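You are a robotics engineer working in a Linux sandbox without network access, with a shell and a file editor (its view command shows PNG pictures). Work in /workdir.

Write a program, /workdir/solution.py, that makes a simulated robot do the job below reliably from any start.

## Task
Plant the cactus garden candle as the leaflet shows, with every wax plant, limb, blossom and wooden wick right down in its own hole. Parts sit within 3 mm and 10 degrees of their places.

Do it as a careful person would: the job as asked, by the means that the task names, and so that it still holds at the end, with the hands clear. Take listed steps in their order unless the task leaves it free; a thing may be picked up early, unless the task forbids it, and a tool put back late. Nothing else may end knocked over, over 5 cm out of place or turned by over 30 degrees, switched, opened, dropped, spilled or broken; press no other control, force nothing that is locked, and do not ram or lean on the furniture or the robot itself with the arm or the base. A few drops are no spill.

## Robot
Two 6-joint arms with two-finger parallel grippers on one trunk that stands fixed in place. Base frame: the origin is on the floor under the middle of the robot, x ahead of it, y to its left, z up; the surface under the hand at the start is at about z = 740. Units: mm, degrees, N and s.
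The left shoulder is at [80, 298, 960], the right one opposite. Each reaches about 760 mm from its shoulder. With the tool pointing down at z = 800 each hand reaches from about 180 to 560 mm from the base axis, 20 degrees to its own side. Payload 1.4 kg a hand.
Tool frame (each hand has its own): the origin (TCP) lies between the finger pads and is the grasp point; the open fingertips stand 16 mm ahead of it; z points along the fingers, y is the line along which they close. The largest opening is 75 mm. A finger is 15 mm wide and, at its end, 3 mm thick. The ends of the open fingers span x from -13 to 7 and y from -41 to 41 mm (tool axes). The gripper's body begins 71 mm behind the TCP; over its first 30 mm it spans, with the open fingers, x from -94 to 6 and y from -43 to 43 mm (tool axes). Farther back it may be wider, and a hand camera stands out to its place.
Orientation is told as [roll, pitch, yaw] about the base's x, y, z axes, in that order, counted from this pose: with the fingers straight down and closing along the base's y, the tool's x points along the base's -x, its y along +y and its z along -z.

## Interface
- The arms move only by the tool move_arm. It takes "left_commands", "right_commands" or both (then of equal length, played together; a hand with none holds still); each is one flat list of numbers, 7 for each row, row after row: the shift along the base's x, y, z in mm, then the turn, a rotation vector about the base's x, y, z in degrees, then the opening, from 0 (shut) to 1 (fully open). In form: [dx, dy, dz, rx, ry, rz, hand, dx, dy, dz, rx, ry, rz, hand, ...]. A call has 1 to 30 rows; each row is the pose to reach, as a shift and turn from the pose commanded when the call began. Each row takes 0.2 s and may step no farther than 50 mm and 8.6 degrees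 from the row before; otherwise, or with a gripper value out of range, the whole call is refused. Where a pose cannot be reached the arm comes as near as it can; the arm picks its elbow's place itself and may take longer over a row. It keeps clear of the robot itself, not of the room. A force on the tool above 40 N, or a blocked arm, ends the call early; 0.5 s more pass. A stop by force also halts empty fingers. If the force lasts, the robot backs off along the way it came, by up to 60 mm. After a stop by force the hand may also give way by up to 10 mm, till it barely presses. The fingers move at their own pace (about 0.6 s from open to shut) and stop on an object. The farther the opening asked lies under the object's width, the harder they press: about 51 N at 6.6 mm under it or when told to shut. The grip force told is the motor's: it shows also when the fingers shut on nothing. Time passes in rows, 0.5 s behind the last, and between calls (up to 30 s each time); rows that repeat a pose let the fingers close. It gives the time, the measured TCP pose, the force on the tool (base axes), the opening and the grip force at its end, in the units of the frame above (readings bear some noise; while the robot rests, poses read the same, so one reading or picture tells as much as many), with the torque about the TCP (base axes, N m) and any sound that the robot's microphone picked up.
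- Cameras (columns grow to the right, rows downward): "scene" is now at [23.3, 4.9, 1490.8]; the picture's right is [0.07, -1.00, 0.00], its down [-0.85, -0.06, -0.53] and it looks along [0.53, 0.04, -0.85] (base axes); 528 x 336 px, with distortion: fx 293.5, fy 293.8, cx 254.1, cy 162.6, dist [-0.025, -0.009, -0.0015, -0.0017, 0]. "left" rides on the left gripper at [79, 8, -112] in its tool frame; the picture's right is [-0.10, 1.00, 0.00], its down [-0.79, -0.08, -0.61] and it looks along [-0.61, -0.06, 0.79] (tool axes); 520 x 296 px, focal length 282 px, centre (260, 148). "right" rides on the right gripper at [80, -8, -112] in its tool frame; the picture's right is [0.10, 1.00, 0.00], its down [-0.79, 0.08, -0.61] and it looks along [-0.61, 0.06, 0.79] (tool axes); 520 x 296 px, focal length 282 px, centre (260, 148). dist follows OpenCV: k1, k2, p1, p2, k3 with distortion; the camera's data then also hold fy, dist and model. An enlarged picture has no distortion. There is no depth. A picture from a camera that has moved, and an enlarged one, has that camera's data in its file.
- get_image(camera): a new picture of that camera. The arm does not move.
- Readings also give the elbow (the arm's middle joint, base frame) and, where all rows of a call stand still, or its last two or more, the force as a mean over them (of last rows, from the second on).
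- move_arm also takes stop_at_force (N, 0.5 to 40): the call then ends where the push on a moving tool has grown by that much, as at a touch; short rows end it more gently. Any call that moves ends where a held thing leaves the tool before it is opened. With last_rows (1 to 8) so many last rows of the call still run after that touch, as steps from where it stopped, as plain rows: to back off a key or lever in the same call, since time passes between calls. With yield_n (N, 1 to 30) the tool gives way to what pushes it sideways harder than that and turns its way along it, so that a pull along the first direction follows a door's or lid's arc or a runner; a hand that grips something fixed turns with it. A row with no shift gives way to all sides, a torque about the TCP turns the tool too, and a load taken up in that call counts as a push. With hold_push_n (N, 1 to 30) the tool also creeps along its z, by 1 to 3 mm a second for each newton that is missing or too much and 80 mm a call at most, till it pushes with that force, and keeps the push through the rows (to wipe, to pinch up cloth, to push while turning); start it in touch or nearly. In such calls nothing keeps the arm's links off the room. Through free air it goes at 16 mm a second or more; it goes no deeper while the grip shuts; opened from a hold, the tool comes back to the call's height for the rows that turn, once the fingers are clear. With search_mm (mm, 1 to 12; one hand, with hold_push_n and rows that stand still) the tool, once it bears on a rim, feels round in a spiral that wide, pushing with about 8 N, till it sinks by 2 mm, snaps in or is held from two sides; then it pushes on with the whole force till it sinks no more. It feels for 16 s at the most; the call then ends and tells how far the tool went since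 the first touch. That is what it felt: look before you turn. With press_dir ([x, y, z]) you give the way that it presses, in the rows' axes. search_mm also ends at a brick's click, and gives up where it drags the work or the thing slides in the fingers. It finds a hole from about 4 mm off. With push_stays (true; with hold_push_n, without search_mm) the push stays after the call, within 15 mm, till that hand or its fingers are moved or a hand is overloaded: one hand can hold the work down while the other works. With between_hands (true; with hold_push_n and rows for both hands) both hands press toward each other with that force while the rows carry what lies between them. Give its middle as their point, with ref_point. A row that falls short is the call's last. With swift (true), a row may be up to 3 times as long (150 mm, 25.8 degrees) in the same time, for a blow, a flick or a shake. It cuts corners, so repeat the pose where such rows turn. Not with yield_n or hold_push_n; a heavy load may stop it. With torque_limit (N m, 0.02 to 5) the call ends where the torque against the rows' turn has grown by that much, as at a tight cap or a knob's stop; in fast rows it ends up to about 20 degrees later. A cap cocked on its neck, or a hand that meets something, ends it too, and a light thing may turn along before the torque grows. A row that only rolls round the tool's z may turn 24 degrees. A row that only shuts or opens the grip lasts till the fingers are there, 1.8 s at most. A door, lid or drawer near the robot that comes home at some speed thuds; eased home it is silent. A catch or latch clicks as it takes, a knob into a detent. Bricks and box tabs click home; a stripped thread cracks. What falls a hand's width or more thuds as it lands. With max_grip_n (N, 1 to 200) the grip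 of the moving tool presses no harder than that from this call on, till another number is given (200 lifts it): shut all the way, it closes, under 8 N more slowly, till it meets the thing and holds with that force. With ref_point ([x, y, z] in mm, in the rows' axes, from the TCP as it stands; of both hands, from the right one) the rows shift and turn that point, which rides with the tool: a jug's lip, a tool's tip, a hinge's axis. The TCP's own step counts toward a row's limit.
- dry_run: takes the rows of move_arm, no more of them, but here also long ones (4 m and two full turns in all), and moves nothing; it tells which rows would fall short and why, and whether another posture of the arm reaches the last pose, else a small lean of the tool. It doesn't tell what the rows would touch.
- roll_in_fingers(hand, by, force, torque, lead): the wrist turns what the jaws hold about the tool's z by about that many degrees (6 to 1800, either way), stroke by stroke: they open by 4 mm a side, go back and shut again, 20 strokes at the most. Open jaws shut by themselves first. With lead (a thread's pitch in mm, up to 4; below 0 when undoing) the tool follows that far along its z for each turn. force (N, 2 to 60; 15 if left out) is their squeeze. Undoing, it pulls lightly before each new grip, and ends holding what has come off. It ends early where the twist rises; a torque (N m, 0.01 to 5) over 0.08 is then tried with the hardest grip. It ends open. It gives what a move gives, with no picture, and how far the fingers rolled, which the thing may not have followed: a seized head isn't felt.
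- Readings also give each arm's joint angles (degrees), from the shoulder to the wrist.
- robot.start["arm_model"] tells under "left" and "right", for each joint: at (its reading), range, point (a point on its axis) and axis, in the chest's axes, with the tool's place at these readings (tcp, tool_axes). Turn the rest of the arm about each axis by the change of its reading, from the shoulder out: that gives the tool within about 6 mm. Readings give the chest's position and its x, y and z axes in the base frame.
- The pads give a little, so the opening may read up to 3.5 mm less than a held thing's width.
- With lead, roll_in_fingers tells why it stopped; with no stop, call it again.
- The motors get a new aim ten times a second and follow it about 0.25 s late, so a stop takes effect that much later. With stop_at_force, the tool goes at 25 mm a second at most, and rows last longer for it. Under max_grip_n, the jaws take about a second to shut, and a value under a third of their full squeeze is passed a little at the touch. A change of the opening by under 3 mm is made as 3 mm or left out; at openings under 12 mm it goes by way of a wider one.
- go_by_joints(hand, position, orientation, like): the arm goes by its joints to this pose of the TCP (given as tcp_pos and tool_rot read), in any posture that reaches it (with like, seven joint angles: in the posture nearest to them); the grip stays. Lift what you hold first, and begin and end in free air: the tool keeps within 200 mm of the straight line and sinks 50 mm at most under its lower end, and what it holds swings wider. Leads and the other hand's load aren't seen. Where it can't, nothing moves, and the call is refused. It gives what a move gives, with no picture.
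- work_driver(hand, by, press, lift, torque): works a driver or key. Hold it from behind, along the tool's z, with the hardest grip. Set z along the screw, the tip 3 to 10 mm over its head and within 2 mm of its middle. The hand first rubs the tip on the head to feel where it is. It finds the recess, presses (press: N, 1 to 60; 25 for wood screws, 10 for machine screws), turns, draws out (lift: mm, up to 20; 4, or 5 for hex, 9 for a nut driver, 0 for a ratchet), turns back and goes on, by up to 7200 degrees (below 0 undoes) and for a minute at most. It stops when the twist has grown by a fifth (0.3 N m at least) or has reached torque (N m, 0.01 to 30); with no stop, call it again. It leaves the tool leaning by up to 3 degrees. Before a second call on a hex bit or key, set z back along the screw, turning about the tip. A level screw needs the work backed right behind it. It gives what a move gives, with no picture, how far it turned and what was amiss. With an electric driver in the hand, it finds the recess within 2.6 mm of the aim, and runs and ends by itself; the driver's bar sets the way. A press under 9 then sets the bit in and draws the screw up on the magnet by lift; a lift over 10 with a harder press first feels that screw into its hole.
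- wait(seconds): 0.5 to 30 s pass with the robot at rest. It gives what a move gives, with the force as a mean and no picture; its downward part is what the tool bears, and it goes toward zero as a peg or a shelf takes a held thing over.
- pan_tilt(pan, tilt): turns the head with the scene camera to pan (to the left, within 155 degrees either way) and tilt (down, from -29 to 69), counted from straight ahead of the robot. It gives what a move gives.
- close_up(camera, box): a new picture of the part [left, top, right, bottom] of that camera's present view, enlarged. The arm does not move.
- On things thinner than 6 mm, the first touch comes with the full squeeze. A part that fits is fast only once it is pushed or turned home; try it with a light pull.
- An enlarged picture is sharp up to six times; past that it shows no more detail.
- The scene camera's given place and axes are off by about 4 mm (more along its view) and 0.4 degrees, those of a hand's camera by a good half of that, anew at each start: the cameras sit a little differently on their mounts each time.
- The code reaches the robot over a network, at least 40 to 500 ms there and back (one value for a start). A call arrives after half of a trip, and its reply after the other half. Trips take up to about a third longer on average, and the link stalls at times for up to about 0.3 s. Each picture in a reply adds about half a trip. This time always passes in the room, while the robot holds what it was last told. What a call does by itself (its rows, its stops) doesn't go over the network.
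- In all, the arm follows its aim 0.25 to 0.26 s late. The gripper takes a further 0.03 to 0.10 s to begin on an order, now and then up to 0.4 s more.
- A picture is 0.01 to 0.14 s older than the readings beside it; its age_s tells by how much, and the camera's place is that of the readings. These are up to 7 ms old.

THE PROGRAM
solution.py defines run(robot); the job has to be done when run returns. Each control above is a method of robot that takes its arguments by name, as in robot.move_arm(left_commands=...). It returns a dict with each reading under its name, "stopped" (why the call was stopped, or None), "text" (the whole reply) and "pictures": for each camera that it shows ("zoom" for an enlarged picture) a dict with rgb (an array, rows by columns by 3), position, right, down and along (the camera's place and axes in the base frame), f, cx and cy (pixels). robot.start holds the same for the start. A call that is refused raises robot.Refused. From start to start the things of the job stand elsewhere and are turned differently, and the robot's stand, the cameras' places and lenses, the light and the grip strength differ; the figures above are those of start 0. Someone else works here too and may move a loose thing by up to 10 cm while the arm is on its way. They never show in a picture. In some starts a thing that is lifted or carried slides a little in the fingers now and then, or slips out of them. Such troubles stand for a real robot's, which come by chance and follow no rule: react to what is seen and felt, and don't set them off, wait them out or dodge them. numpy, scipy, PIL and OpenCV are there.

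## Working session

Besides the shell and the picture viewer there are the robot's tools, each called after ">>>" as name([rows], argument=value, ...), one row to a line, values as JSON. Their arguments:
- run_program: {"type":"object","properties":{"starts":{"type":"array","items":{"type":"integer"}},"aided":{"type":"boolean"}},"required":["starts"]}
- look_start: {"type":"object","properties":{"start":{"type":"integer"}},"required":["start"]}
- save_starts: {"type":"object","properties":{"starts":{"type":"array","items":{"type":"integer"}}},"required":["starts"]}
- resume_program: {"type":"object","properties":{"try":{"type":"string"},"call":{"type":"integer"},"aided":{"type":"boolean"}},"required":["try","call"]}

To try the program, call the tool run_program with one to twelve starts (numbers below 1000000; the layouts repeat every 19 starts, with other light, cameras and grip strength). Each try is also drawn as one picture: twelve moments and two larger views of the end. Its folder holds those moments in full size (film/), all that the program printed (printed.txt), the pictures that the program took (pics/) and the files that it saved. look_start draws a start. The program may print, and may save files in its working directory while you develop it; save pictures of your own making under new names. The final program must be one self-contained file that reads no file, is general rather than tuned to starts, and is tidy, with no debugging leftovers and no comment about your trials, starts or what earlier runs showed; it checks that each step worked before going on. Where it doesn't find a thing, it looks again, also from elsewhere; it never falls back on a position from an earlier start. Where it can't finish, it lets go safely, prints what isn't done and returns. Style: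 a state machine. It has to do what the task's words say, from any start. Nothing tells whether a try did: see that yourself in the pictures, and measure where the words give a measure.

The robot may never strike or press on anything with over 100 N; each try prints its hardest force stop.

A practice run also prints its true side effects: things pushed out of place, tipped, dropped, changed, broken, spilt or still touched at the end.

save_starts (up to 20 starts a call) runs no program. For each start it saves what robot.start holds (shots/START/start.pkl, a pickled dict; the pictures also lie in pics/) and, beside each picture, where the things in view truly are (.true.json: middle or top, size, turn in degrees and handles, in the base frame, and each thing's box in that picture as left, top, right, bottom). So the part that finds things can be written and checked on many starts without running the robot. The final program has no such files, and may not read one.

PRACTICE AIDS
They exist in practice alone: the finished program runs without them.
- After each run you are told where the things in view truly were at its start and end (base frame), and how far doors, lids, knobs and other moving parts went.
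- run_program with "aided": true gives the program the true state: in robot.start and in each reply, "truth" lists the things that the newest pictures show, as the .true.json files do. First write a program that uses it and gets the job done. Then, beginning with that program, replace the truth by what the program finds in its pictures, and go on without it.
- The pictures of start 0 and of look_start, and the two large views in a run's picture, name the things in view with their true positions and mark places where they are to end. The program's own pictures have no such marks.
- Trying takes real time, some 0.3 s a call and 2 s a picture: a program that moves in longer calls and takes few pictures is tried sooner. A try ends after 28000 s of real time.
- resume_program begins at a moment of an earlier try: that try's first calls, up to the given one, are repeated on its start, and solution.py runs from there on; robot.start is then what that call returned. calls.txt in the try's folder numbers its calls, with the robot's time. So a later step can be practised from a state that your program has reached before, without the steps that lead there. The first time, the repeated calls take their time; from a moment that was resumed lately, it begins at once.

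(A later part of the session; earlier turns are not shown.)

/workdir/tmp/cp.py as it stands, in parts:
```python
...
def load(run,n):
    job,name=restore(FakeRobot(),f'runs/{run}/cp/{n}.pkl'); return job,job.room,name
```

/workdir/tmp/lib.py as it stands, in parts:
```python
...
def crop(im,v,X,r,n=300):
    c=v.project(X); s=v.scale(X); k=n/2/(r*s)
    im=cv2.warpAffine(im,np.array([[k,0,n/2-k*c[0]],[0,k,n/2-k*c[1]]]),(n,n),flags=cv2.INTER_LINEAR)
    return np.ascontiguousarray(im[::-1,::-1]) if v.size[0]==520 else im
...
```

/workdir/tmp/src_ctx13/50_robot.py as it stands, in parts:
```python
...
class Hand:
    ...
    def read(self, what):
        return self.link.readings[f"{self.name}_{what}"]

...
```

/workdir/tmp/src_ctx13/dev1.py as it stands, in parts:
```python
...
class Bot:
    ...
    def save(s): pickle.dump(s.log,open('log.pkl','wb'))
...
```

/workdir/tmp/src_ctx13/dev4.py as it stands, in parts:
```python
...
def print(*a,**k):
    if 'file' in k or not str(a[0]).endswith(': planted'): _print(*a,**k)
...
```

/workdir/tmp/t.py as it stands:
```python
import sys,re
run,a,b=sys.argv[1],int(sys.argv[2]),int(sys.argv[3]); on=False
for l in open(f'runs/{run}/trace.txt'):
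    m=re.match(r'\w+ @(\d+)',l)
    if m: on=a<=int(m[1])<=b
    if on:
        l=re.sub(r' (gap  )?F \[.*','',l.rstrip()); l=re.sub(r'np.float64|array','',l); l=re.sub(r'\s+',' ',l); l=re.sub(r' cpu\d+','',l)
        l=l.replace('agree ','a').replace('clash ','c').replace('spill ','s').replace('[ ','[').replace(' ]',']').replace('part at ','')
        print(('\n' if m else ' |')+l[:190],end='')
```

>>> run_program(starts=[106,107,108,109,110,111,112,113])

```text
start 106: the program ran to its end; ended at 1973 s after 1575 calls; force stops 0; side effects: none; picture: runs/054_start106/film.png
truly, at the start (base frame, mm): large barrel cactus middle [608.0, 178.0, 772.0], turned 89.0 degrees; tall cactus trunk middle [398.0, 337.0, 762.0], turned 94.0 degrees; small barrel cactus middle [706.0, 352.0, 767.0], turned 98.0 degrees; large cactus pad middle [653.0, -220.0, 785.0], turned 0.0 degrees; cactus arm middle [389.0, -145.0, 760.0], turned 73.0 degrees; cactus arm middle [499.0, -188.0, 769.0], turned 148.0 degrees; small cactus pad middle [558.0, 175.0, 774.0], turned -90.0 degrees; small cactus pad middle [558.0, 250.0, 774.0], turned -90.0 degrees; pink blossom middle [575.0, 366.0, 760.0], turned 93.0 degrees; orange blossom middle [527.0, -310.0, 760.0], turned -40.0 degrees; purple rosette middle [399.0, -382.0, 763.0], turned 168.0 degrees; green rosette middle [405.0, 170.0, 762.0], turned -64.0 degrees; red rosette middle [419.0, 78.0, 763.0], turned -123.0 degrees; blue rosette middle [586.0, 326.0, 762.0], turned -91.0 degrees; white rosette middle [427.0, -220.0, 762.0], turned -120.0 degrees; wooden wick middle [463.0, -295.0, 769.0], turned -90.0 degrees
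truly, at the end (base frame, mm): large barrel cactus middle [639.0, 78.0, 797.0], turned 80.0 degrees; tall cactus trunk middle [643.0, -15.0, 822.0], turned -91.0 degrees; small barrel cactus middle [581.0, 0.0, 792.0], turned 94.0 degrees; large cactus pad middle [643.0, -114.0, 805.0], turned -92.0 degrees; cactus arm middle [644.0, 17.0, 836.0], turned 78.0 degrees; cactus arm middle [642.0, -47.0, 848.0], turned 164.0 degrees; small cactus pad middle [642.0, -132.0, 847.0], turned -93.0 degrees; small cactus pad middle [644.0, -96.0, 847.0], turned 88.0 degrees; pink blossom middle [640.0, 78.0, 823.0], turned 85.0 degrees; yellow blossom middle [643.0, -15.0, 872.0], turned 44.0 degrees; orange blossom middle [581.0, -1.0, 813.0], turned -19.0 degrees; purple rosette middle [579.0, 92.0, 788.0], turned 166.0 degrees; green rosette middle [579.0, 48.0, 787.0], turned -65.0 degrees; red rosette middle [579.0, -48.0, 788.0], turned -135.0 degrees; blue rosette middle [579.0, -91.0, 787.0], turned -134.0 degrees; white rosette middle [579.0, -134.0, 787.0], turned -90.0 degrees
green large barrel line_up the left arm does not reach there @ 274
purple leafy rosette pick it is not seen before the fingers @ 700
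green arm insert it has not gone into its hole @ 1039
planted 18 missing [] real 2206 cpu 152 mem 443

start 107: the program ran to its end; ended at 2025 s after 1495 calls; force stops 0; side effects: none; picture: runs/054_start107/film.png
truly, at the start (base frame, mm): large barrel cactus middle [553.0, 80.0, 777.0], turned -90.0 degrees; tall cactus trunk middle [570.0, 180.0, 764.0], turned -99.0 degrees; small barrel cactus middle [553.0, 230.0, 772.0], turned -90.0 degrees; cactus arm middle [420.0, -279.0, 769.0], turned 172.0 degrees; cactus arm middle [482.0, -439.0, 769.0], turned 51.0 degrees; small cactus pad middle [458.0, 75.0, 774.0], turned -90.0 degrees; small cactus pad middle [458.0, 150.0, 774.0], turned -90.0 degrees; pink blossom middle [379.0, 275.0, 760.0], turned 31.0 degrees; yellow blossom middle [415.0, -220.0, 760.0], turned 127.0 degrees; orange blossom middle [392.0, -413.0, 760.0], turned -121.0 degrees; purple rosette middle [313.0, -298.0, 763.0], turned -21.0 degrees; green rosette middle [302.0, -137.0, 762.0], turned 13.0 degrees; red rosette middle [314.0, 76.0, 763.0], turned 178.0 degrees; blue rosette middle [501.0, 270.0, 762.0], turned -154.0 degrees; white rosette middle [405.0, -104.0, 762.0], turned 88.0 degrees; wooden wick middle [363.0, -395.0, 769.0], turned -90.0 degrees
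truly, at the end (base frame, mm): large barrel cactus middle [539.0, -23.0, 797.0], turned -95.0 degrees; tall cactus trunk middle [543.0, -115.0, 822.0], turned -87.0 degrees; small barrel cactus middle [481.0, -101.0, 792.0], turned -109.0 degrees; large cactus pad middle [543.0, -215.0, 805.0], turned -91.0 degrees; cactus arm middle [541.0, -84.0, 836.0], turned 126.0 degrees; cactus arm middle [545.0, -147.0, 848.0], turned 126.0 degrees; small cactus pad middle [543.0, -233.0, 847.0], turned -91.0 degrees; small cactus pad middle [543.0, -196.0, 847.0], turned 89.0 degrees; pink blossom middle [539.0, -22.0, 823.0], turned 63.0 degrees; yellow blossom middle [543.0, -115.0, 872.0], turned 130.0 degrees; orange blossom middle [480.0, -101.0, 813.0], turned -43.0 degrees; purple rosette middle [478.0, -8.0, 788.0], turned -18.0 degrees; green rosette middle [479.0, -52.0, 787.0], turned 35.0 degrees; red rosette middle [479.0, -149.0, 788.0], turned -123.0 degrees; blue rosette middle [479.0, -191.0, 787.0], turned -179.0 degrees; white rosette middle [479.0, -235.0, 787.0], turned 20.0 degrees
white pale rosette insert it has not gone into its hole @ 841
pink blossom pick it is not seen before the fingers @ 1310
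planted 18 missing [] real 2236 cpu 136 mem 454

start 108: the program ran to its end; ended at 1852 s after 1317 calls; force stops 0; side effects: none; picture: runs/054_start108/film.png
truly, at the start (base frame, mm): large barrel cactus middle [544.0, 169.0, 772.0], turned -83.0 degrees; tall cactus trunk middle [647.0, 256.0, 762.0], turned 142.0 degrees; small barrel cactus middle [652.0, 370.0, 767.0], turned 65.0 degrees; large cactus pad middle [603.0, -220.0, 785.0], turned 0.0 degrees; cactus arm middle [414.0, -259.0, 757.0], turned -1.0 degrees; small cactus pad middle [508.0, 175.0, 774.0], turned -90.0 degrees; small cactus pad middle [508.0, 250.0, 774.0], turned -90.0 degrees; pink blossom middle [461.0, 281.0, 760.0], turned 62.0 degrees; yellow blossom middle [440.0, -153.0, 760.0], turned -171.0 degrees; orange blossom middle [439.0, -314.0, 760.0], turned 93.0 degrees; purple rosette middle [486.0, -402.0, 763.0], turned 0.0 degrees; green rosette middle [378.0, -58.0, 762.0], turned 11.0 degrees; red rosette middle [459.0, 116.0, 763.0], turned 112.0 degrees; blue rosette middle [372.0, 83.0, 762.0], turned -32.0 degrees; white rosette middle [363.0, -289.0, 762.0], turned -22.0 degrees; wooden wick middle [413.0, -295.0, 769.0], turned -90.0 degrees
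truly, at the end (base frame, mm): large barrel cactus middle [589.0, 78.0, 797.0], turned -32.0 degrees; tall cactus trunk middle [593.0, -15.0, 822.0], turned -90.0 degrees; small barrel cactus middle [531.0, 0.0, 792.0], turned 29.0 degrees; large cactus pad middle [593.0, -114.0, 805.0], turned -87.0 degrees; cactus arm middle [594.0, -47.0, 848.0], turned 58.0 degrees; cactus arm middle [593.0, 17.0, 836.0], turned -79.0 degrees; small cactus pad middle [594.0, -132.0, 847.0], turned -84.0 degrees; small cactus pad middle [592.0, -96.0, 847.0], turned 93.0 degrees; yellow blossom middle [593.0, -15.0, 872.0], turned 169.0 degrees; orange blossom middle [531.0, 0.0, 813.0], turned 161.0 degrees; purple rosette middle [529.0, 92.0, 788.0], turned 30.0 degrees; green rosette middle [529.0, 48.0, 787.0], turned 31.0 degrees; red rosette middle [529.0, -48.0, 788.0], turned 90.0 degrees; blue rosette middle [529.0, -91.0, 787.0], turned -64.0 degrees; white rosette middle [529.0, -134.0, 787.0], turned 82.0 degrees; wooden wick middle [565.0, 35.0, 789.0], turned -90.0 degrees
planted 18 missing [] real 1975 cpu 130 mem 443

start 109: the program ran to its end; ended at 1986 s after 1414 calls; force stops 0; side effects: none; picture: runs/054_start109/film.png
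truly, at the start (base frame, mm): large barrel cactus middle [683.0, 195.0, 771.0], turned -112.0 degrees; tall cactus trunk middle [442.0, 220.0, 764.0], turned 78.0 degrees; small barrel cactus middle [620.0, 330.0, 767.0], turned -165.0 degrees; large cactus pad middle [653.0, -220.0, 785.0], turned 0.0 degrees; cactus arm middle [598.0, -381.0, 769.0], turned 75.0 degrees; cactus arm middle [604.0, -294.0, 757.0], turned 88.0 degrees; small cactus pad middle [558.0, 175.0, 774.0], turned -90.0 degrees; small cactus pad middle [558.0, 250.0, 774.0], turned -90.0 degrees; pink blossom middle [565.0, 384.0, 751.0], turned -154.0 degrees; yellow blossom middle [532.0, -209.0, 760.0], turned 66.0 degrees; orange blossom middle [542.0, -260.0, 760.0], turned -66.0 degrees; purple rosette middle [418.0, -140.0, 763.0], turned -150.0 degrees; green rosette middle [488.0, 26.0, 762.0], turned -40.0 degrees; red rosette middle [554.0, 283.0, 763.0], turned -114.0 degrees; blue rosette middle [498.0, 371.0, 762.0], turned 17.0 degrees; white rosette middle [474.0, -76.0, 762.0], turned -87.0 degrees
truly, at the end (base frame, mm): large barrel cactus middle [639.0, 78.0, 797.0], turned -117.0 degrees; tall cactus trunk middle [643.0, -15.0, 822.0], turned -91.0 degrees; small barrel cactus middle [581.0, 0.0, 792.0], turned 175.0 degrees; large cactus pad middle [643.0, -114.0, 805.0], turned -88.0 degrees; cactus arm middle [643.0, 17.0, 836.0], turned 43.0 degrees; cactus arm middle [643.0, -47.0, 848.0], turned 125.0 degrees; small cactus pad middle [644.0, -132.0, 847.0], turned -87.0 degrees; small cactus pad middle [642.0, -96.0, 847.0], turned 92.0 degrees; pink blossom middle [640.0, 79.0, 823.0], turned 178.0 degrees; yellow blossom middle [643.0, -15.0, 872.0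], turned 92.0 degrees; orange blossom middle [581.0, 0.0, 813.0], turned -46.0 degrees; purple rosette middle [579.0, 92.0, 788.0], turned -130.0 degrees; green rosette middle [579.0, 48.0, 787.0], turned -37.0 degrees; red rosette middle [579.0, -47.0, 788.0], turned 138.0 degrees; blue rosette middle [579.0, -91.0, 787.0], turned -3.0 degrees; white rosette middle [579.0, -134.0, 787.0], turned -64.0 degrees
planted 18 missing [] real 2096 cpu 134 mem 451

start 110: the program ran to its end; ended at 4087 s after 3566 calls; force stops 0; side effects: none; picture: runs/054_start110/film.png
truly, at the start (base frame, mm): large barrel cactus middle [753.0, 126.0, 763.0], turned 128.0 degrees; tall cactus trunk middle [392.0, 255.0, 765.0], turned -84.0 degrees; small barrel cactus middle [603.0, 230.0, 772.0], turned -90.0 degrees; large cactus pad middle [603.0, -320.0, 785.0], turned 0.0 degrees; cactus arm middle [476.0, -365.0, 769.0], turned 63.0 degrees; cactus arm middle [616.0, -516.0, 769.0], turned 29.0 degrees; small cactus pad middle [508.0, 75.0, 774.0], turned -90.0 degrees; small cactus pad middle [508.0, 150.0, 774.0], turned -90.0 degrees; pink blossom middle [556.0, 176.0, 760.0], turned -21.0 degrees; yellow blossom middle [456.0, -277.0, 760.0], turned 135.0 degrees; orange blossom middle [548.0, -387.0, 760.0], turned 111.0 degrees; purple rosette middle [673.0, -494.0, 754.0], turned 148.0 degrees; green rosette middle [555.0, 286.0, 753.0], turned -16.0 degrees; red rosette middle [466.0, 173.0, 763.0], turned -161.0 degrees; blue rosette middle [337.0, 46.0, 753.0], turned 15.0 degrees; white rosette middle [378.0, -381.0, 762.0], turned 174.0 degrees
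truly, at the end (base frame, mm): large barrel cactus middle [589.0, -22.0, 797.0], turned 88.0 degrees; tall cactus trunk middle [593.0, -115.0, 822.0], turned -91.0 degrees; small barrel cactus middle [531.0, -100.0, 792.0], turned -118.0 degrees; large cactus pad middle [593.0, -214.0, 805.0], turned -87.0 degrees; cactus arm middle [594.0, -83.0, 836.0], turned 27.0 degrees; cactus arm middle [593.0, -147.0, 848.0], turned 79.0 degrees; small cactus pad middle [592.0, -196.0, 847.0], turned 93.0 degrees; small cactus pad middle [594.0, -232.0, 847.0], turned -87.0 degrees; pink blossom middle [589.0, -22.0, 823.0], turned -39.0 degrees; yellow blossom middle [594.0, -115.0, 872.0], turned 145.0 degrees; orange blossom middle [531.0, -101.0, 813.0], turned 165.0 degrees; purple rosette middle [529.0, -8.0, 788.0], turned 176.0 degrees; green rosette middle [529.0, -52.0, 787.0], turned -57.0 degrees; red rosette middle [529.0, -149.0, 788.0], turned -86.0 degrees; blue rosette middle [529.0, -191.0, 787.0], turned 14.0 degrees; white rosette middle [529.0, -234.0, 787.0], turned -108.0 degrees
green large barrel insert it has not gone into its hole @ 466
teal small barrel insert it has not gone into its hole @ 1166
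green arm insert it has not gone into its hole @ 2026
green arm insert it has not gone into its hole @ 2048
planted 17 missing ['orange blossom'] real 3752 cpu 319 mem 561

start 111: the program ran to its end; ended at 1866 s after 1423 calls; force stops 0; side effects: none; picture: runs/054_start111/film.png
truly, at the start (base frame, mm): large barrel cactus middle [645.0, 271.0, 772.0], turned 89.0 degrees; tall cactus trunk middle [434.0, 121.0, 762.0], turned -4.0 degrees; small barrel cactus middle [660.0, 378.0, 767.0], turned 145.0 degrees; large cactus pad middle [603.0, -170.0, 785.0], turned 0.0 degrees; cactus arm middle [549.0, -288.0, 769.0], turned -101.0 degrees; cactus arm middle [574.0, -354.0, 769.0], turned 106.0 degrees; small cactus pad middle [508.0, 225.0, 774.0], turned -90.0 degrees; small cactus pad middle [508.0, 300.0, 774.0], turned -90.0 degrees; pink blossom middle [468.0, 404.0, 760.0], turned -33.0 degrees; yellow blossom middle [447.0, -221.0, 760.0], turned 107.0 degrees; orange blossom middle [475.0, -267.0, 760.0], turned -22.0 degrees; purple rosette middle [335.0, -349.0, 754.0], turned -70.0 degrees; green rosette middle [411.0, 63.0, 762.0], turned 14.0 degrees; red rosette middle [335.0, 373.0, 754.0], turned -139.0 degrees; blue rosette middle [441.0, 288.0, 760.0], turned 137.0 degrees; white rosette middle [472.0, -319.0, 762.0], turned -178.0 degrees
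truly, at the end (base frame, mm): large barrel cactus middle [589.0, 128.0, 797.0], turned 70.0 degrees; tall cactus trunk middle [593.0, 35.0, 822.0], turned -91.0 degrees; small barrel cactus middle [530.0, 50.0, 792.0], turned 105.0 degrees; large cactus pad middle [593.0, -64.0, 805.0], turned -88.0 degrees; cactus arm middle [593.0, 3.0, 848.0], turned -70.0 degrees; cactus arm middle [594.0, 67.0, 836.0], turned 82.0 degrees; small cactus pad middle [593.0, -82.0, 847.0], turned -86.0 degrees; small cactus pad middle [592.0, -46.0, 847.0], turned 92.0 degrees; pink blossom middle [588.0, 127.0, 823.0], turned -72.0 degrees; yellow blossom middle [593.0, 35.0, 872.0], turned 143.0 degrees; orange blossom middle [531.0, 50.0, 813.0], turned -6.0 degrees; purple rosette middle [529.0, 142.0, 788.0], turned 14.0 degrees; green rosette middle [529.0, 98.0, 787.0], turned 23.0 degrees; red rosette middle [529.0, 2.0, 788.0], turned -167.0 degrees; blue rosette middle [529.0, -41.0, 787.0], turned 143.0 degrees; white rosette middle [529.0, -84.0, 787.0], turned -123.0 degrees
green arm insert the right arm does not reach there @ 864
green arm line_up the right arm does not reach there @ 869
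orange blossom pick it is not seen before the fingers @ 1218
orange blossom pick the fingers have not closed on it @ 1258
planted 18 missing [] real 2026 cpu 141 mem 455

start 112: the program ran to its end; ended at 1748 s after 1391 calls; force stops 1, the hardest at 40 N; side effects: none; picture: runs/054_start112/film.png
truly, at the start (base frame, mm): large barrel cactus middle [541.0, 158.0, 771.0], turned 21.0 degrees; tall cactus trunk middle [553.0, 205.0, 802.0], turned 0.0 degrees; small barrel cactus middle [508.0, 260.0, 767.0], turned 130.0 degrees; large cactus pad middle [553.0, -270.0, 785.0], turned 0.0 degrees; cactus arm middle [603.0, -113.0, 769.0], turned -10.0 degrees; cactus arm middle [594.0, -305.0, 769.0], turned 12.0 degrees; small cactus pad middle [458.0, 125.0, 774.0], turned -90.0 degrees; small cactus pad middle [458.0, 200.0, 774.0], turned -90.0 degrees; pink blossom middle [418.0, 260.0, 760.0], turned -25.0 degrees; yellow blossom middle [410.0, -226.0, 760.0], turned 126.0 degrees; orange blossom middle [402.0, -328.0, 760.0], turned 176.0 degrees; purple rosette middle [341.0, -210.0, 763.0], turned 81.0 degrees; green rosette middle [457.0, 336.0, 753.0], turned 132.0 degrees; red rosette middle [287.0, 7.0, 754.0], turned 41.0 degrees; blue rosette middle [295.0, 278.0, 762.0], turned -65.0 degrees; white rosette middle [317.0, -96.0, 762.0], turned -5.0 degrees
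truly, at the end (base frame, mm): large barrel cactus middle [539.0, 28.0, 797.0], turned -31.0 degrees; tall cactus trunk middle [543.0, -65.0, 822.0], turned -89.0 degrees; small barrel cactus middle [481.0, -50.0, 792.0], turned 91.0 degrees; large cactus pad middle [543.0, -164.0, 805.0], turned -90.0 degrees; cactus arm middle [543.0, -97.0, 848.0], turned 15.0 degrees; cactus arm middle [543.0, -33.0, 836.0], turned -28.0 degrees; small cactus pad middle [543.0, -146.0, 847.0], turned 90.0 degrees; small cactus pad middle [543.0, -182.0, 847.0], turned -90.0 degrees; pink blossom middle [539.0, 28.0, 823.0], turned -31.0 degrees; yellow blossom middle [543.0, -64.0, 872.0], turned 126.0 degrees; orange blossom middle [480.0, -50.0, 813.0], turned -113.0 degrees; purple rosette middle [479.0, 43.0, 788.0], turned 104.0 degrees; green rosette middle [479.0, -2.0, 787.0], turned -99.0 degrees; red rosette middle [479.0, -97.0, 788.0], turned 15.0 degrees; blue rosette middle [479.0, -141.0, 787.0], turned -118.0 degrees; white rosette middle [479.0, -184.0, 787.0], turned -99.0 degrees
green plump rosette release the left arm did not get through: stopped in row 11 (left hand): the force on the tool pas @ 643
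planted 18 missing [] real 2009 cpu 124 mem 457

start 113: the program ran to its end; ended at 2706 s after 1677 calls; force stops 0; side effects: none; picture: runs/054_start113/film.png
truly, at the start (base frame, mm): large barrel cactus middle [603.0, 180.0, 777.0], turned -90.0 degrees; tall cactus trunk middle [351.0, 363.0, 761.0], turned 75.0 degrees; small barrel cactus middle [577.0, 373.0, 767.0], turned 13.0 degrees; large cactus pad middle [603.0, -220.0, 785.0], turned 0.0 degrees; cactus arm middle [469.0, -250.0, 769.0], turned 121.0 degrees; cactus arm middle [313.0, -253.0, 748.0], turned 90.0 degrees; small cactus pad middle [508.0, 175.0, 774.0], turned -90.0 degrees; small cactus pad middle [508.0, 250.0, 774.0], turned -90.0 degrees; pink blossom middle [450.0, 389.0, 751.0], turned -22.0 degrees; yellow blossom middle [442.0, -138.0, 760.0], turned 8.0 degrees; orange blossom middle [448.0, -322.0, 760.0], turned -63.0 degrees; purple rosette middle [441.0, -76.0, 763.0], turned -57.0 degrees; green rosette middle [340.0, -53.0, 753.0], turned -58.0 degrees; red rosette middle [622.0, 303.0, 763.0], turned 136.0 degrees; blue rosette middle [613.0, 231.0, 760.0], turned -6.0 degrees; white rosette middle [458.0, -206.0, 762.0], turned -15.0 degrees
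truly, at the end (base frame, mm): large barrel cactus middle [589.0, 78.0, 797.0], turned -104.0 degrees; tall cactus trunk middle [593.0, -15.0, 822.0], turned -90.0 degrees; small barrel cactus middle [531.0, 0.0, 792.0], turned -22.0 degrees; large cactus pad middle [593.0, -114.0, 805.0], turned -89.0 degrees; cactus arm middle [592.0, 17.0, 836.0], turned 139.0 degrees; cactus arm middle [593.0, -47.0, 848.0], turned 169.0 degrees; small cactus pad middle [593.0, -132.0, 847.0], turned -87.0 degrees; small cactus pad middle [593.0, -96.0, 847.0], turned 91.0 degrees; pink blossom middle [590.0, 78.0, 823.0], turned -141.0 degrees; yellow blossom middle [592.0, -15.0, 872.0], turned 21.0 degrees; orange blossom middle [530.0, 1.0, 813.0], turned -33.0 degrees; purple rosette middle [529.0, 92.0, 788.0], turned -68.0 degrees; green rosette middle [529.0, 48.0, 787.0], turned -38.0 degrees; red rosette middle [529.0, -48.0, 788.0], turned -34.0 degrees; blue rosette middle [529.0, -91.0, 787.0], turned 52.0 degrees; white rosette middle [529.0, -134.0, 787.0], turned 88.0 degrees
red rose pick it is not seen before the fingers @ 797
red rose pick the fingers have not closed on it @ 838
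lime small pad insert it has not gone into its hole @ 1270
orange blossom insert it has not gone into its hole @ 1510
planted 18 missing [] real 2751 cpu 167 mem 460
```

```bash
cd /workdir; grep -n "orange" runs/054_start110/trace.txt | cut -c1-230 | head -30; python tmp/t.py 054_start112 620 680 | cut -c1-700
```

```text
33:   identify orange [ -15. -267.  761.] [('orange blossom', array([ -14.7, -267. ,  757. ]), array([-0.,  0.,  1.]), np.float64(0.87))]
90:   identify orange [ -15. -267.  761.] [('orange blossom', array([ -14.6, -266.8,  757. ]), array([-0.,  0.,  1.]), np.float64(0.71))]
125:   identify orange [ -14. -267.  761.] [('orange blossom', array([ -14.6, -267. ,  757. ]), array([-0.,  0.,  1.]), np.float64(0.72))]
176:   identify orange [ -15. -267.  761.] [('orange blossom', array([ -14.6, -266.9,  757. ]), array([-0.,  0.,  1.]), np.float64(0.71))]
202:   identify orange [ -15. -267.  761.] [('orange blossom', array([ -14.6, -266.9,  757. ]), array([-0.,  0.,  1.]), np.float64(0.71))]
229:   identify orange [ -15. -267.  761.] [('orange blossom', array([ -14.6, -266.9,  757. ]), array([-0.,  0.,  1.]), np.float64(0.72))]
276:   identify orange [ -14. -268.  761.] [('orange blossom', array([ -14.5, -266.9,  757. ]), array([-0.,  0.,  1.]), np.float64(0.72))]
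306:   identify orange [ -14. -267.  761.] [('orange blossom', array([ -14.6, -266.8,  757. ]), array([-0.,  0.,  1.]), np.float64(0.71))]
333:   identify orange [ -15. -268.  761.] [('orange blossom', array([ -14.6, -266.8,  757. ]), array([-0.,  0.,  1.]), np.float64(0.72))]
358:   identify orange [ -15. -267.  761.] [('orange blossom', array([ -14.7, -266.7,  757. ]), array([-0.,  0.,  1.]), np.float64(0.71))]
386:   identify orange [ -15. -267.  761.] [('orange blossom', array([ -14.6, -267. ,  757. ]), array([-0.,  0.,  1.]), np.float64(0.72))]
413:   identify orange [ -15. -267.  761.] [('orange blossom', array([ -14.6, -266.9,  757. ]), array([-0.,  0.,  1.]), np.float64(0.72))]
442:   identify orange [ -15. -267.  761.] [('orange blossom', array([ -14.6, -266.9,  757. ]), array([-0.,  0.,  1.]), np.float64(0.72))]
515:   identify orange [ -15. -267.  761.] [('orange blossom', array([ -14.6, -266.8,  757. ]), array([-0.,  0.,  1.]), np.float64(0.71))]
545:   identify orange [ -15. -268.  761.] [('orange blossom', array([ -14.7, -267. ,  757. ]), array([-0.,  0.,  1.]), np.float64(0.71))]
571:   identify orange [ -15. -267.  761.] [('orange blossom', array([ -14.6, -267. ,  757. ]), array([-0.,  0.,  1.]), np.float64(0.71))]
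599:   identify orange [ -14. -267.  761.] [('orange blossom', array([ -14.6, -266.8,  757. ]), array([-0., -0.,  1.]), np.float64(0.72))]
633:   identify orange [ -14. -267.  761.] [('orange blossom', array([ -14.5, -266.9,  757. ]), array([-0.,  0.,  1.]), np.float64(0.72))]
663:   identify orange [ -15. -267.  761.] [('orange blossom', array([ -14.5, -266.9,  757. ]), array([-0.,  0.,  1.]), np.float64(0.72))]
694:   identify orange [ -14. -267.  761.] [('orange blossom', array([ -14.6, -266.9,  757. ]), array([-0.,  0.,  1.]), np.float64(0.72))]
696:pick @2854 t3381 cpu285 orange blossom right cost 1.7 lean 15 w 22 at [ -15. -267.  757.] tilt 0
698:   refit#132 orange blossom True agree 0.56 clash 0.00 spill 0.00 moved [ 0.3 -0.   0.1] [-0.2  0.1  0.1] l(0.6)[0.2 0. ] r(0.4)[0.1 0.1] s(1.0)[0.2 0.2]
704:   refit#133 orange blossom True agree 0.20 clash 0.00 spill 0.00 moved [1.2 0.6 1. ] [-0.  -1.1  0. ] r(0.4)[0.2 0.2] s(1.0)[-0.   0.1]
710:   refit#136 orange blossom True agree 0.22 clash 0.00 spill 0.00 moved [-1.1 -1.3  2.1] [-0.5  0.5 -0. ] l(0.3)[0.1 0. ] r(0.3)[ 0.1 -0.1] l(0.3)[-0.1  0.2]
718:   refit#137 orange blossom True FAR agree 0.17 clash 0.00 spill 0.00 moved [ 0.   0.4 -1.5] [-1.1  0.3  0.1] l(0.4)[-0. -0.] r(1.0)[ 0.  -0.1] s(1.0)[-0.2 -0.2]
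720:   refit#138 orange blossom True agree 0.52 clash 0.02 spill 0.00 moved [ 0.1 -0.2 -0.3] [0.7 0.6 0.5] l(0.4)[0.1 0. ] r(1.0)[-1.1 -0.7] s(1.0)[ 1.  -0.2]

insert @627 t758 | l creep [0.5 -0.8 1.6] | l creep [-1.2 0.8 -0.2] | l creep [1.4 -0.9 1.7] | press 1.5 0 [0.4 0.5 8.] | press 0.8 2.5 [4.2 -0.7 7.5] | press 0.8 4 [0.6 2. 1.5] | press 1.5 0 [3.8 0.5 -1.4] | press 0.5 0 [4.5 0. -0.7] | refit#39 green plump rosette True a0.34 c0.00 s0.00 moved [-1.2 0.8 1.5] [-0.4 0.8 -0.2] l(1.0)[-1.1 0.8] r(0.4)[0.1 0.2] s(1.0)[-0. 0.7]
release @640 t787 | !! stopped in row 11 (left hand): the force on the tool passed its limit at 40 N (the readings are from after the stop); the commanded pose is now the measured one [] | anchor left 0.0 | TROUBLE the left arm did not get through: stopped in row 11 (left hand): the force on the tool passed its limit at 40 N (the readings are from after the stop); the commanded pose is now the
recover @643 t793
take_stock @644 t794 | holes 12.0 shift 0.1
choose @652 t804
pick @652 t804 green plump rosette right cost 3.0 lean 0 w 31 at [-31. 69. 784.] tilt 0 | r creep [1. -0.6 3.9] | refit#40 green plump rosette True a0.83 c0.00 s0.00 moved [-1.8 -0.4 0.2] [0.3 0.1 -0.1] r(0.4)[0.2 0.2] | r creep [-1. 1.3 -0.2] | r creep [0.9 0.2 1.1] | closed right 27.8 16.4 | withdraw True 40
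check_hold @663 t830 | closed right 27.8 16.2 | refit#41 green plump rosette True a0.44 c0.00 s0.00 moved [0. -0. 0.1] [0.2 0.3 -0.] r(0.4)[-0. 0.]
plan_on @665 t830
line_up @665 t830 cost 1.0 lean 1 to [-34. 68. 783.] | r creep [-0.9 1.3 4.4] | refit#42 green plump rosette True a0.31 c0.00 s0.00 moved [0.6 0. 0.1] [0.3 0.2 0.] l(0.6)[1.7 0.1] r(0.4)[0.1 0.2] l(0.5)[-0.7 -0.4]
```

```bash
cd /workdir; ls runs/054_start108/film | tr '\n' ' '; python -c "
from PIL import Image
im=Image.open('runs/054_start108/film.png'); print(im.size); w,h=im.size; im.crop((0,int(h*0.55),w,h)).save('tmp/o2.png')"
```

```text
00_0s.png 01_46s.png 02_93s.png 03_163s.png 04_257s.png 05_408s.png 06_661s.png 07_814s.png 08_1003s.png 09_1242s.png 10_1530s.png 11_1852s.png (1280, 1000)
```

View /workdir/tmp/o2.png

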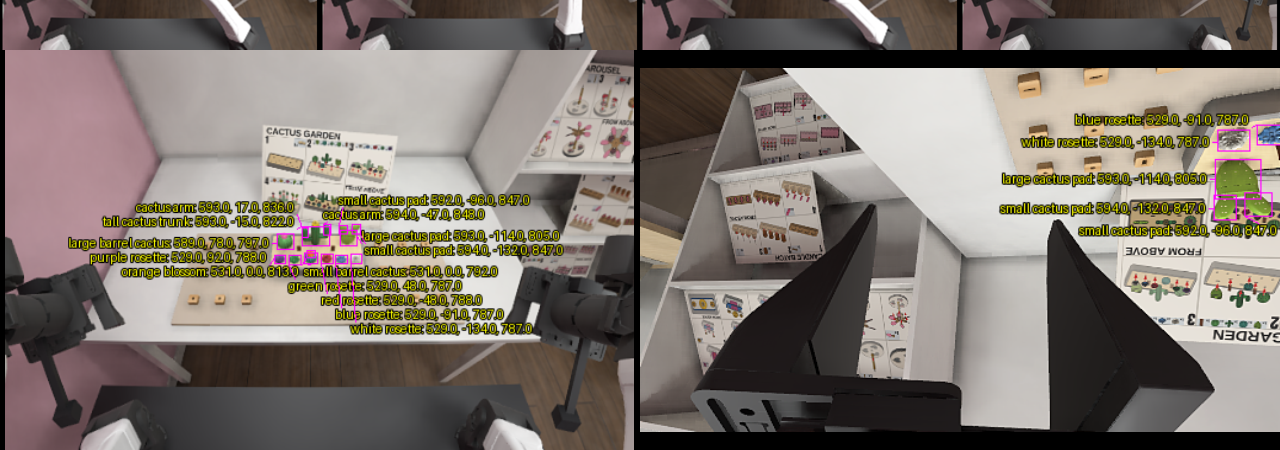

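```bash
cd /workdir; sed -n '718,760p' runs/054_start110/trace.txt | cut -c1-200; sed -n '84,92p' runs/054_start110/trace.txt | cut -c1-200;  python - <<'EOF'
exec(open('tmp/lib.py').read())
K=pickle.load(open('runs/054_start112/k.pkl','rb'))
import re
L=[k for k in K]
F=[(i,k[0],np.round(k[2],0).tolist(),k[3]) for i,k in enumerate(K) if np.linalg.norm(k[3])>14]
for f in F[:14]: print(f)
EOF
awk '/^line_up/{l=$0} /force on the tool passed/{print l; exit}' runs/054_start112/trace.txt; awk '/^insert @627/,/^recover/' runs/054_start112/trace.txt | cut -c1-130
```

```text
   refit#137 orange blossom True FAR agree 0.17 clash 0.00 spill 0.00 moved [ 0.   0.4 -1.5] [-1.1  0.3  0.1] l(0.4)[-0. -0.] r(1.0)[ 0.  -0.1] s(1.0)[-0.2 -0.2]
release @2898 t3436 cpu287 
   refit#138 orange blossom True agree 0.52 clash 0.02 spill 0.00 moved [ 0.1 -0.2 -0.3] [0.7 0.6 0.5] l(0.4)[0.1 0. ] r(1.0)[-1.1 -0.7] s(1.0)[ 1.  -0.2]
take_stock @2904 t3441 cpu288 
   holes 12.0 shift 0.3
choose @3010 t3552 cpu293 
take_stock @3010 t3552 cpu293 
   holes 12.0 shift 0.3
choose @3108 t3656 cpu297 
take_stock @3108 t3656 cpu297 
   holes 12.0 shift 0.3
choose @3213 t3756 cpu301 
take_stock @3213 t3756 cpu301 
   holes 12.0 shift 0.3
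choose @3316 t3856 cpu306 
take_stock @3316 t3856 cpu306 
   holes 12.0 shift 0.3
choose @3416 t3959 cpu310 
inspect @3416 t3959 cpu310 
   refit#139 green large barrel True agree 0.69 clash 0.00 spill 0.00 moved [-0.1  0.   0.4] [ 0.7 -0.7 -0.2] r(2.4)[3.1 0.6]
   refit#140 green trunk True agree 0.32 clash 0.00 spill 0.00 moved [0.1 0.1 0.7] [ 0.6 -0.2 -0.8] r(1.5)[-0.1  0.7] s(1.0)[0. 0.]
   refit#141 lime large pad True agree 0.58 clash 0.00 spill 0.00 moved [0.  0.2 0.8] [ 1.2 -0.9  1.6] l(2.4)[ 0.8 -0.6] r(1.2)[0.9 0.3]
   refit#142 brown wick True agree 0.44 clash 0.00 spill 0.11 moved [-0.2  0.  -0.6] [ 0.4 -0.6  2. ] l(1.1)[-0.7  0.8] r(1.0)[0.5 0.2] s(1.0)[0. 0.]
   refit#143 brown wick True agree 0.65 clash 0.00 spill 0.00 moved [ 0.  -0.2 -0.3] [ 0.6 -0.2 -0. ] l(0.7)[-0.5  0.5] r(0.8)[-1.2  0.2] s(1.0)[0. 0.]
   refit#144 teal small barrel True agree 0.52 clash 0.06 spill 0.00 moved [ 0.  -0.2 -0.2] [ 1.6 -0.5 -0.2] l(0.6)[0.3 0.2] r(0.6)[-0.4 -0.5] s(1.0)[0. 0.]
   refit#145 purple leafy rosette True agree 0.89 clash 0.00 spill 0.00 moved [ 0.1 -0.2  0.9] [ 0.4 -0.  -0.6] l(0.4)[ 0.4 -0.3] r(0.6)[ 0.4 -0.3]
   refit#146 green plump rosette True agree 0.53 clash 0.00 spill 0.00 moved [-0.1 -0.   0.5] [-0.2 -0.5 -0.4] l(0.4)[-0.1  0.2] r(0.5)[-0.1  0. ] s(1.0)[0. 0.]
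   refit#147 red rose True agree 0.47 clash 0.00 spill 0.00 moved [-0.  -0.3  0.3] [ 0.5 -0.6  0.1] l(0.3)[-0.   0.2] r(0.4)[-0.5 -0.1] s(1.0)[0. 0.]
   refit#148 blue plump rosette True agree 0.24 clash 0.00 spill 0.12 moved [-0.2  0.   0.2] [-0.3 -1.2 -0.1] l(0.3)[0.1 0.1] s(1.0)[-0.4  0.9]
   refit#149 white pale rosette True agree 0.79 clash 0.00 spill 0.07 moved [-0.  -0.   1.5] [ 0.1  0.  -0. ] l(0.4)[0.  0.1]
   refit#150 green arm True agree 0.23 clash 0.00 spill 0.00 moved [ 0.6 -0.2  1.1] [ 0.5  1.5 -0.4] l(0.3)[ 0.  -0.1] r(0.4)[-0.4  0. ] s(1.0)[0. 0.]
   refit#151 green arm True agree 0.30 clash 0.00 spill 0.00 moved [-0.   0.   0.2] [ 0.3  0.3 -0. ] r(0.4)[0. 0.] s(1.0)[0. 0.]
   refit#152 lime small pad True agree 0.27 clash 0.00 spill 0.00 moved [-0.3  0.2 -0.7] [ 0.3 -0.8  1.1] l(0.3)[0.  0.1] r(0.4)[ 0.2 -0. ]
   refit#153 lime small pad True agree 0.55 clash 0.00 spill 0.00 moved [ 0.1 -0.   0.3] [ 0.7 -1.1 -0.1] l(0.4)[ 0.4 -0.1] r(0.3)[ 0.1 -0.3]
   refit#154 yellow blossom True agree 0.39 clash 0.00 spill 0.00 moved [ 0.1 -0.1 -0.5] [ 0.6 -0.6 -0.1] l(0.3)[-0.1  0. ] r(0.3)[-0.1 -0. ] s(1.0)[ 0.1 -0.9]
   refit#155 pink blossom True agree 0.56 clash 0.00 spill 0.00 moved [-0.3  0.2 -0.1] [-0.3 -0.5 -0.1] r(0.4)[0.3 0. ]
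take_stock @3464 t3968 cpu314 
   holes 12.0 shift 0.3
choose @3566 t4087 cpu319 
finish @3566 t4087 cpu319 
    press 0.5 0 part at [-0.4 -0.1  0.2] F [-0.7, -0.3, 0.5]
   refit#7 green large barrel True agree 0.34 clash 0.00 spill 0.01 moved [-0.3  0.1 -0.1] [ 0.   0.1 -0.2] l(0.4)[-0.  -0.1] r(0.4)[-0.  0.]
release @512 t599 cpu126 
   refit#8 green large barrel True agree 0.94 clash 0.00 spill 0.00 moved [-0.   0.  -0.3] [ 0.3 -0.7 -1. ] l(0.4)[ 0.1 -0. ] r(0.4)[ 0. -0.]
take_stock @517 t604 cpu127 
   holes 10.8 shift 0.3
   identify orange [ -15. -267.  761.] [('orange blossom', array([ -14.6, -266.8,  757. ]), array([-0.,  0.,  1.]), np.float64(0.71))]
choose @586 t677 cpu131 
pick @586 t677 cpu135 green trunk left cost 6.7 lean 18 w 25 at [-133.  381.  768.] tilt 96
line_up @616 t746 cpu65 cost 0.4 lean 7 to [-34.  68. 783.]
insert @627 t758 cpu65 
    l creep [ 0.5 -0.8  1.6] gap  F [2.7, -1.3, 0.0]
    l creep [-1.2  0.8 -0.2] gap  F [-0.9, 0.6, 0.4]
    l creep [ 1.4 -0.9  1.7] gap  F [2.8, -1.5, 0.2]
    press 1.5 0 part at [0.4 0.5 8. ] F [-1.8, 0.6, 1.2]
    press 0.8 2.5 part at [ 4.2 -0.7  7.5] F [6.1, -2.0, 1.2]
    press 0.8 4 part at [0.6 2.  1.5] F [5.5, -3.0, 0.9]
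    press 1.5 0 part at [ 3.8  0.5 -1.4] F [1.2, -0.7, 1.2]
    press 0.5 0 part at [ 4.5  0.  -0.7] F [0.8, 0.0, 0.7]
   refit#39 green plump rosette True agree 0.34 clash 0.00 spill 0.00 moved [-1.2  0.8  1.5] [-0.4  0.8 -0.2] l(1.0)[-1.1  0.8] r(
release @640 t787 cpu66 
   !! stopped in row 11 (left hand): the force on the tool passed its limit at 40 N (the readings are from after the stop); the co
    anchor left 0.0
   TROUBLE the left arm did not get through: stopped in row 11 (left hand): the force on the tool passed its limit at 40 N (the re
recover @643 t793 cpu66 
```

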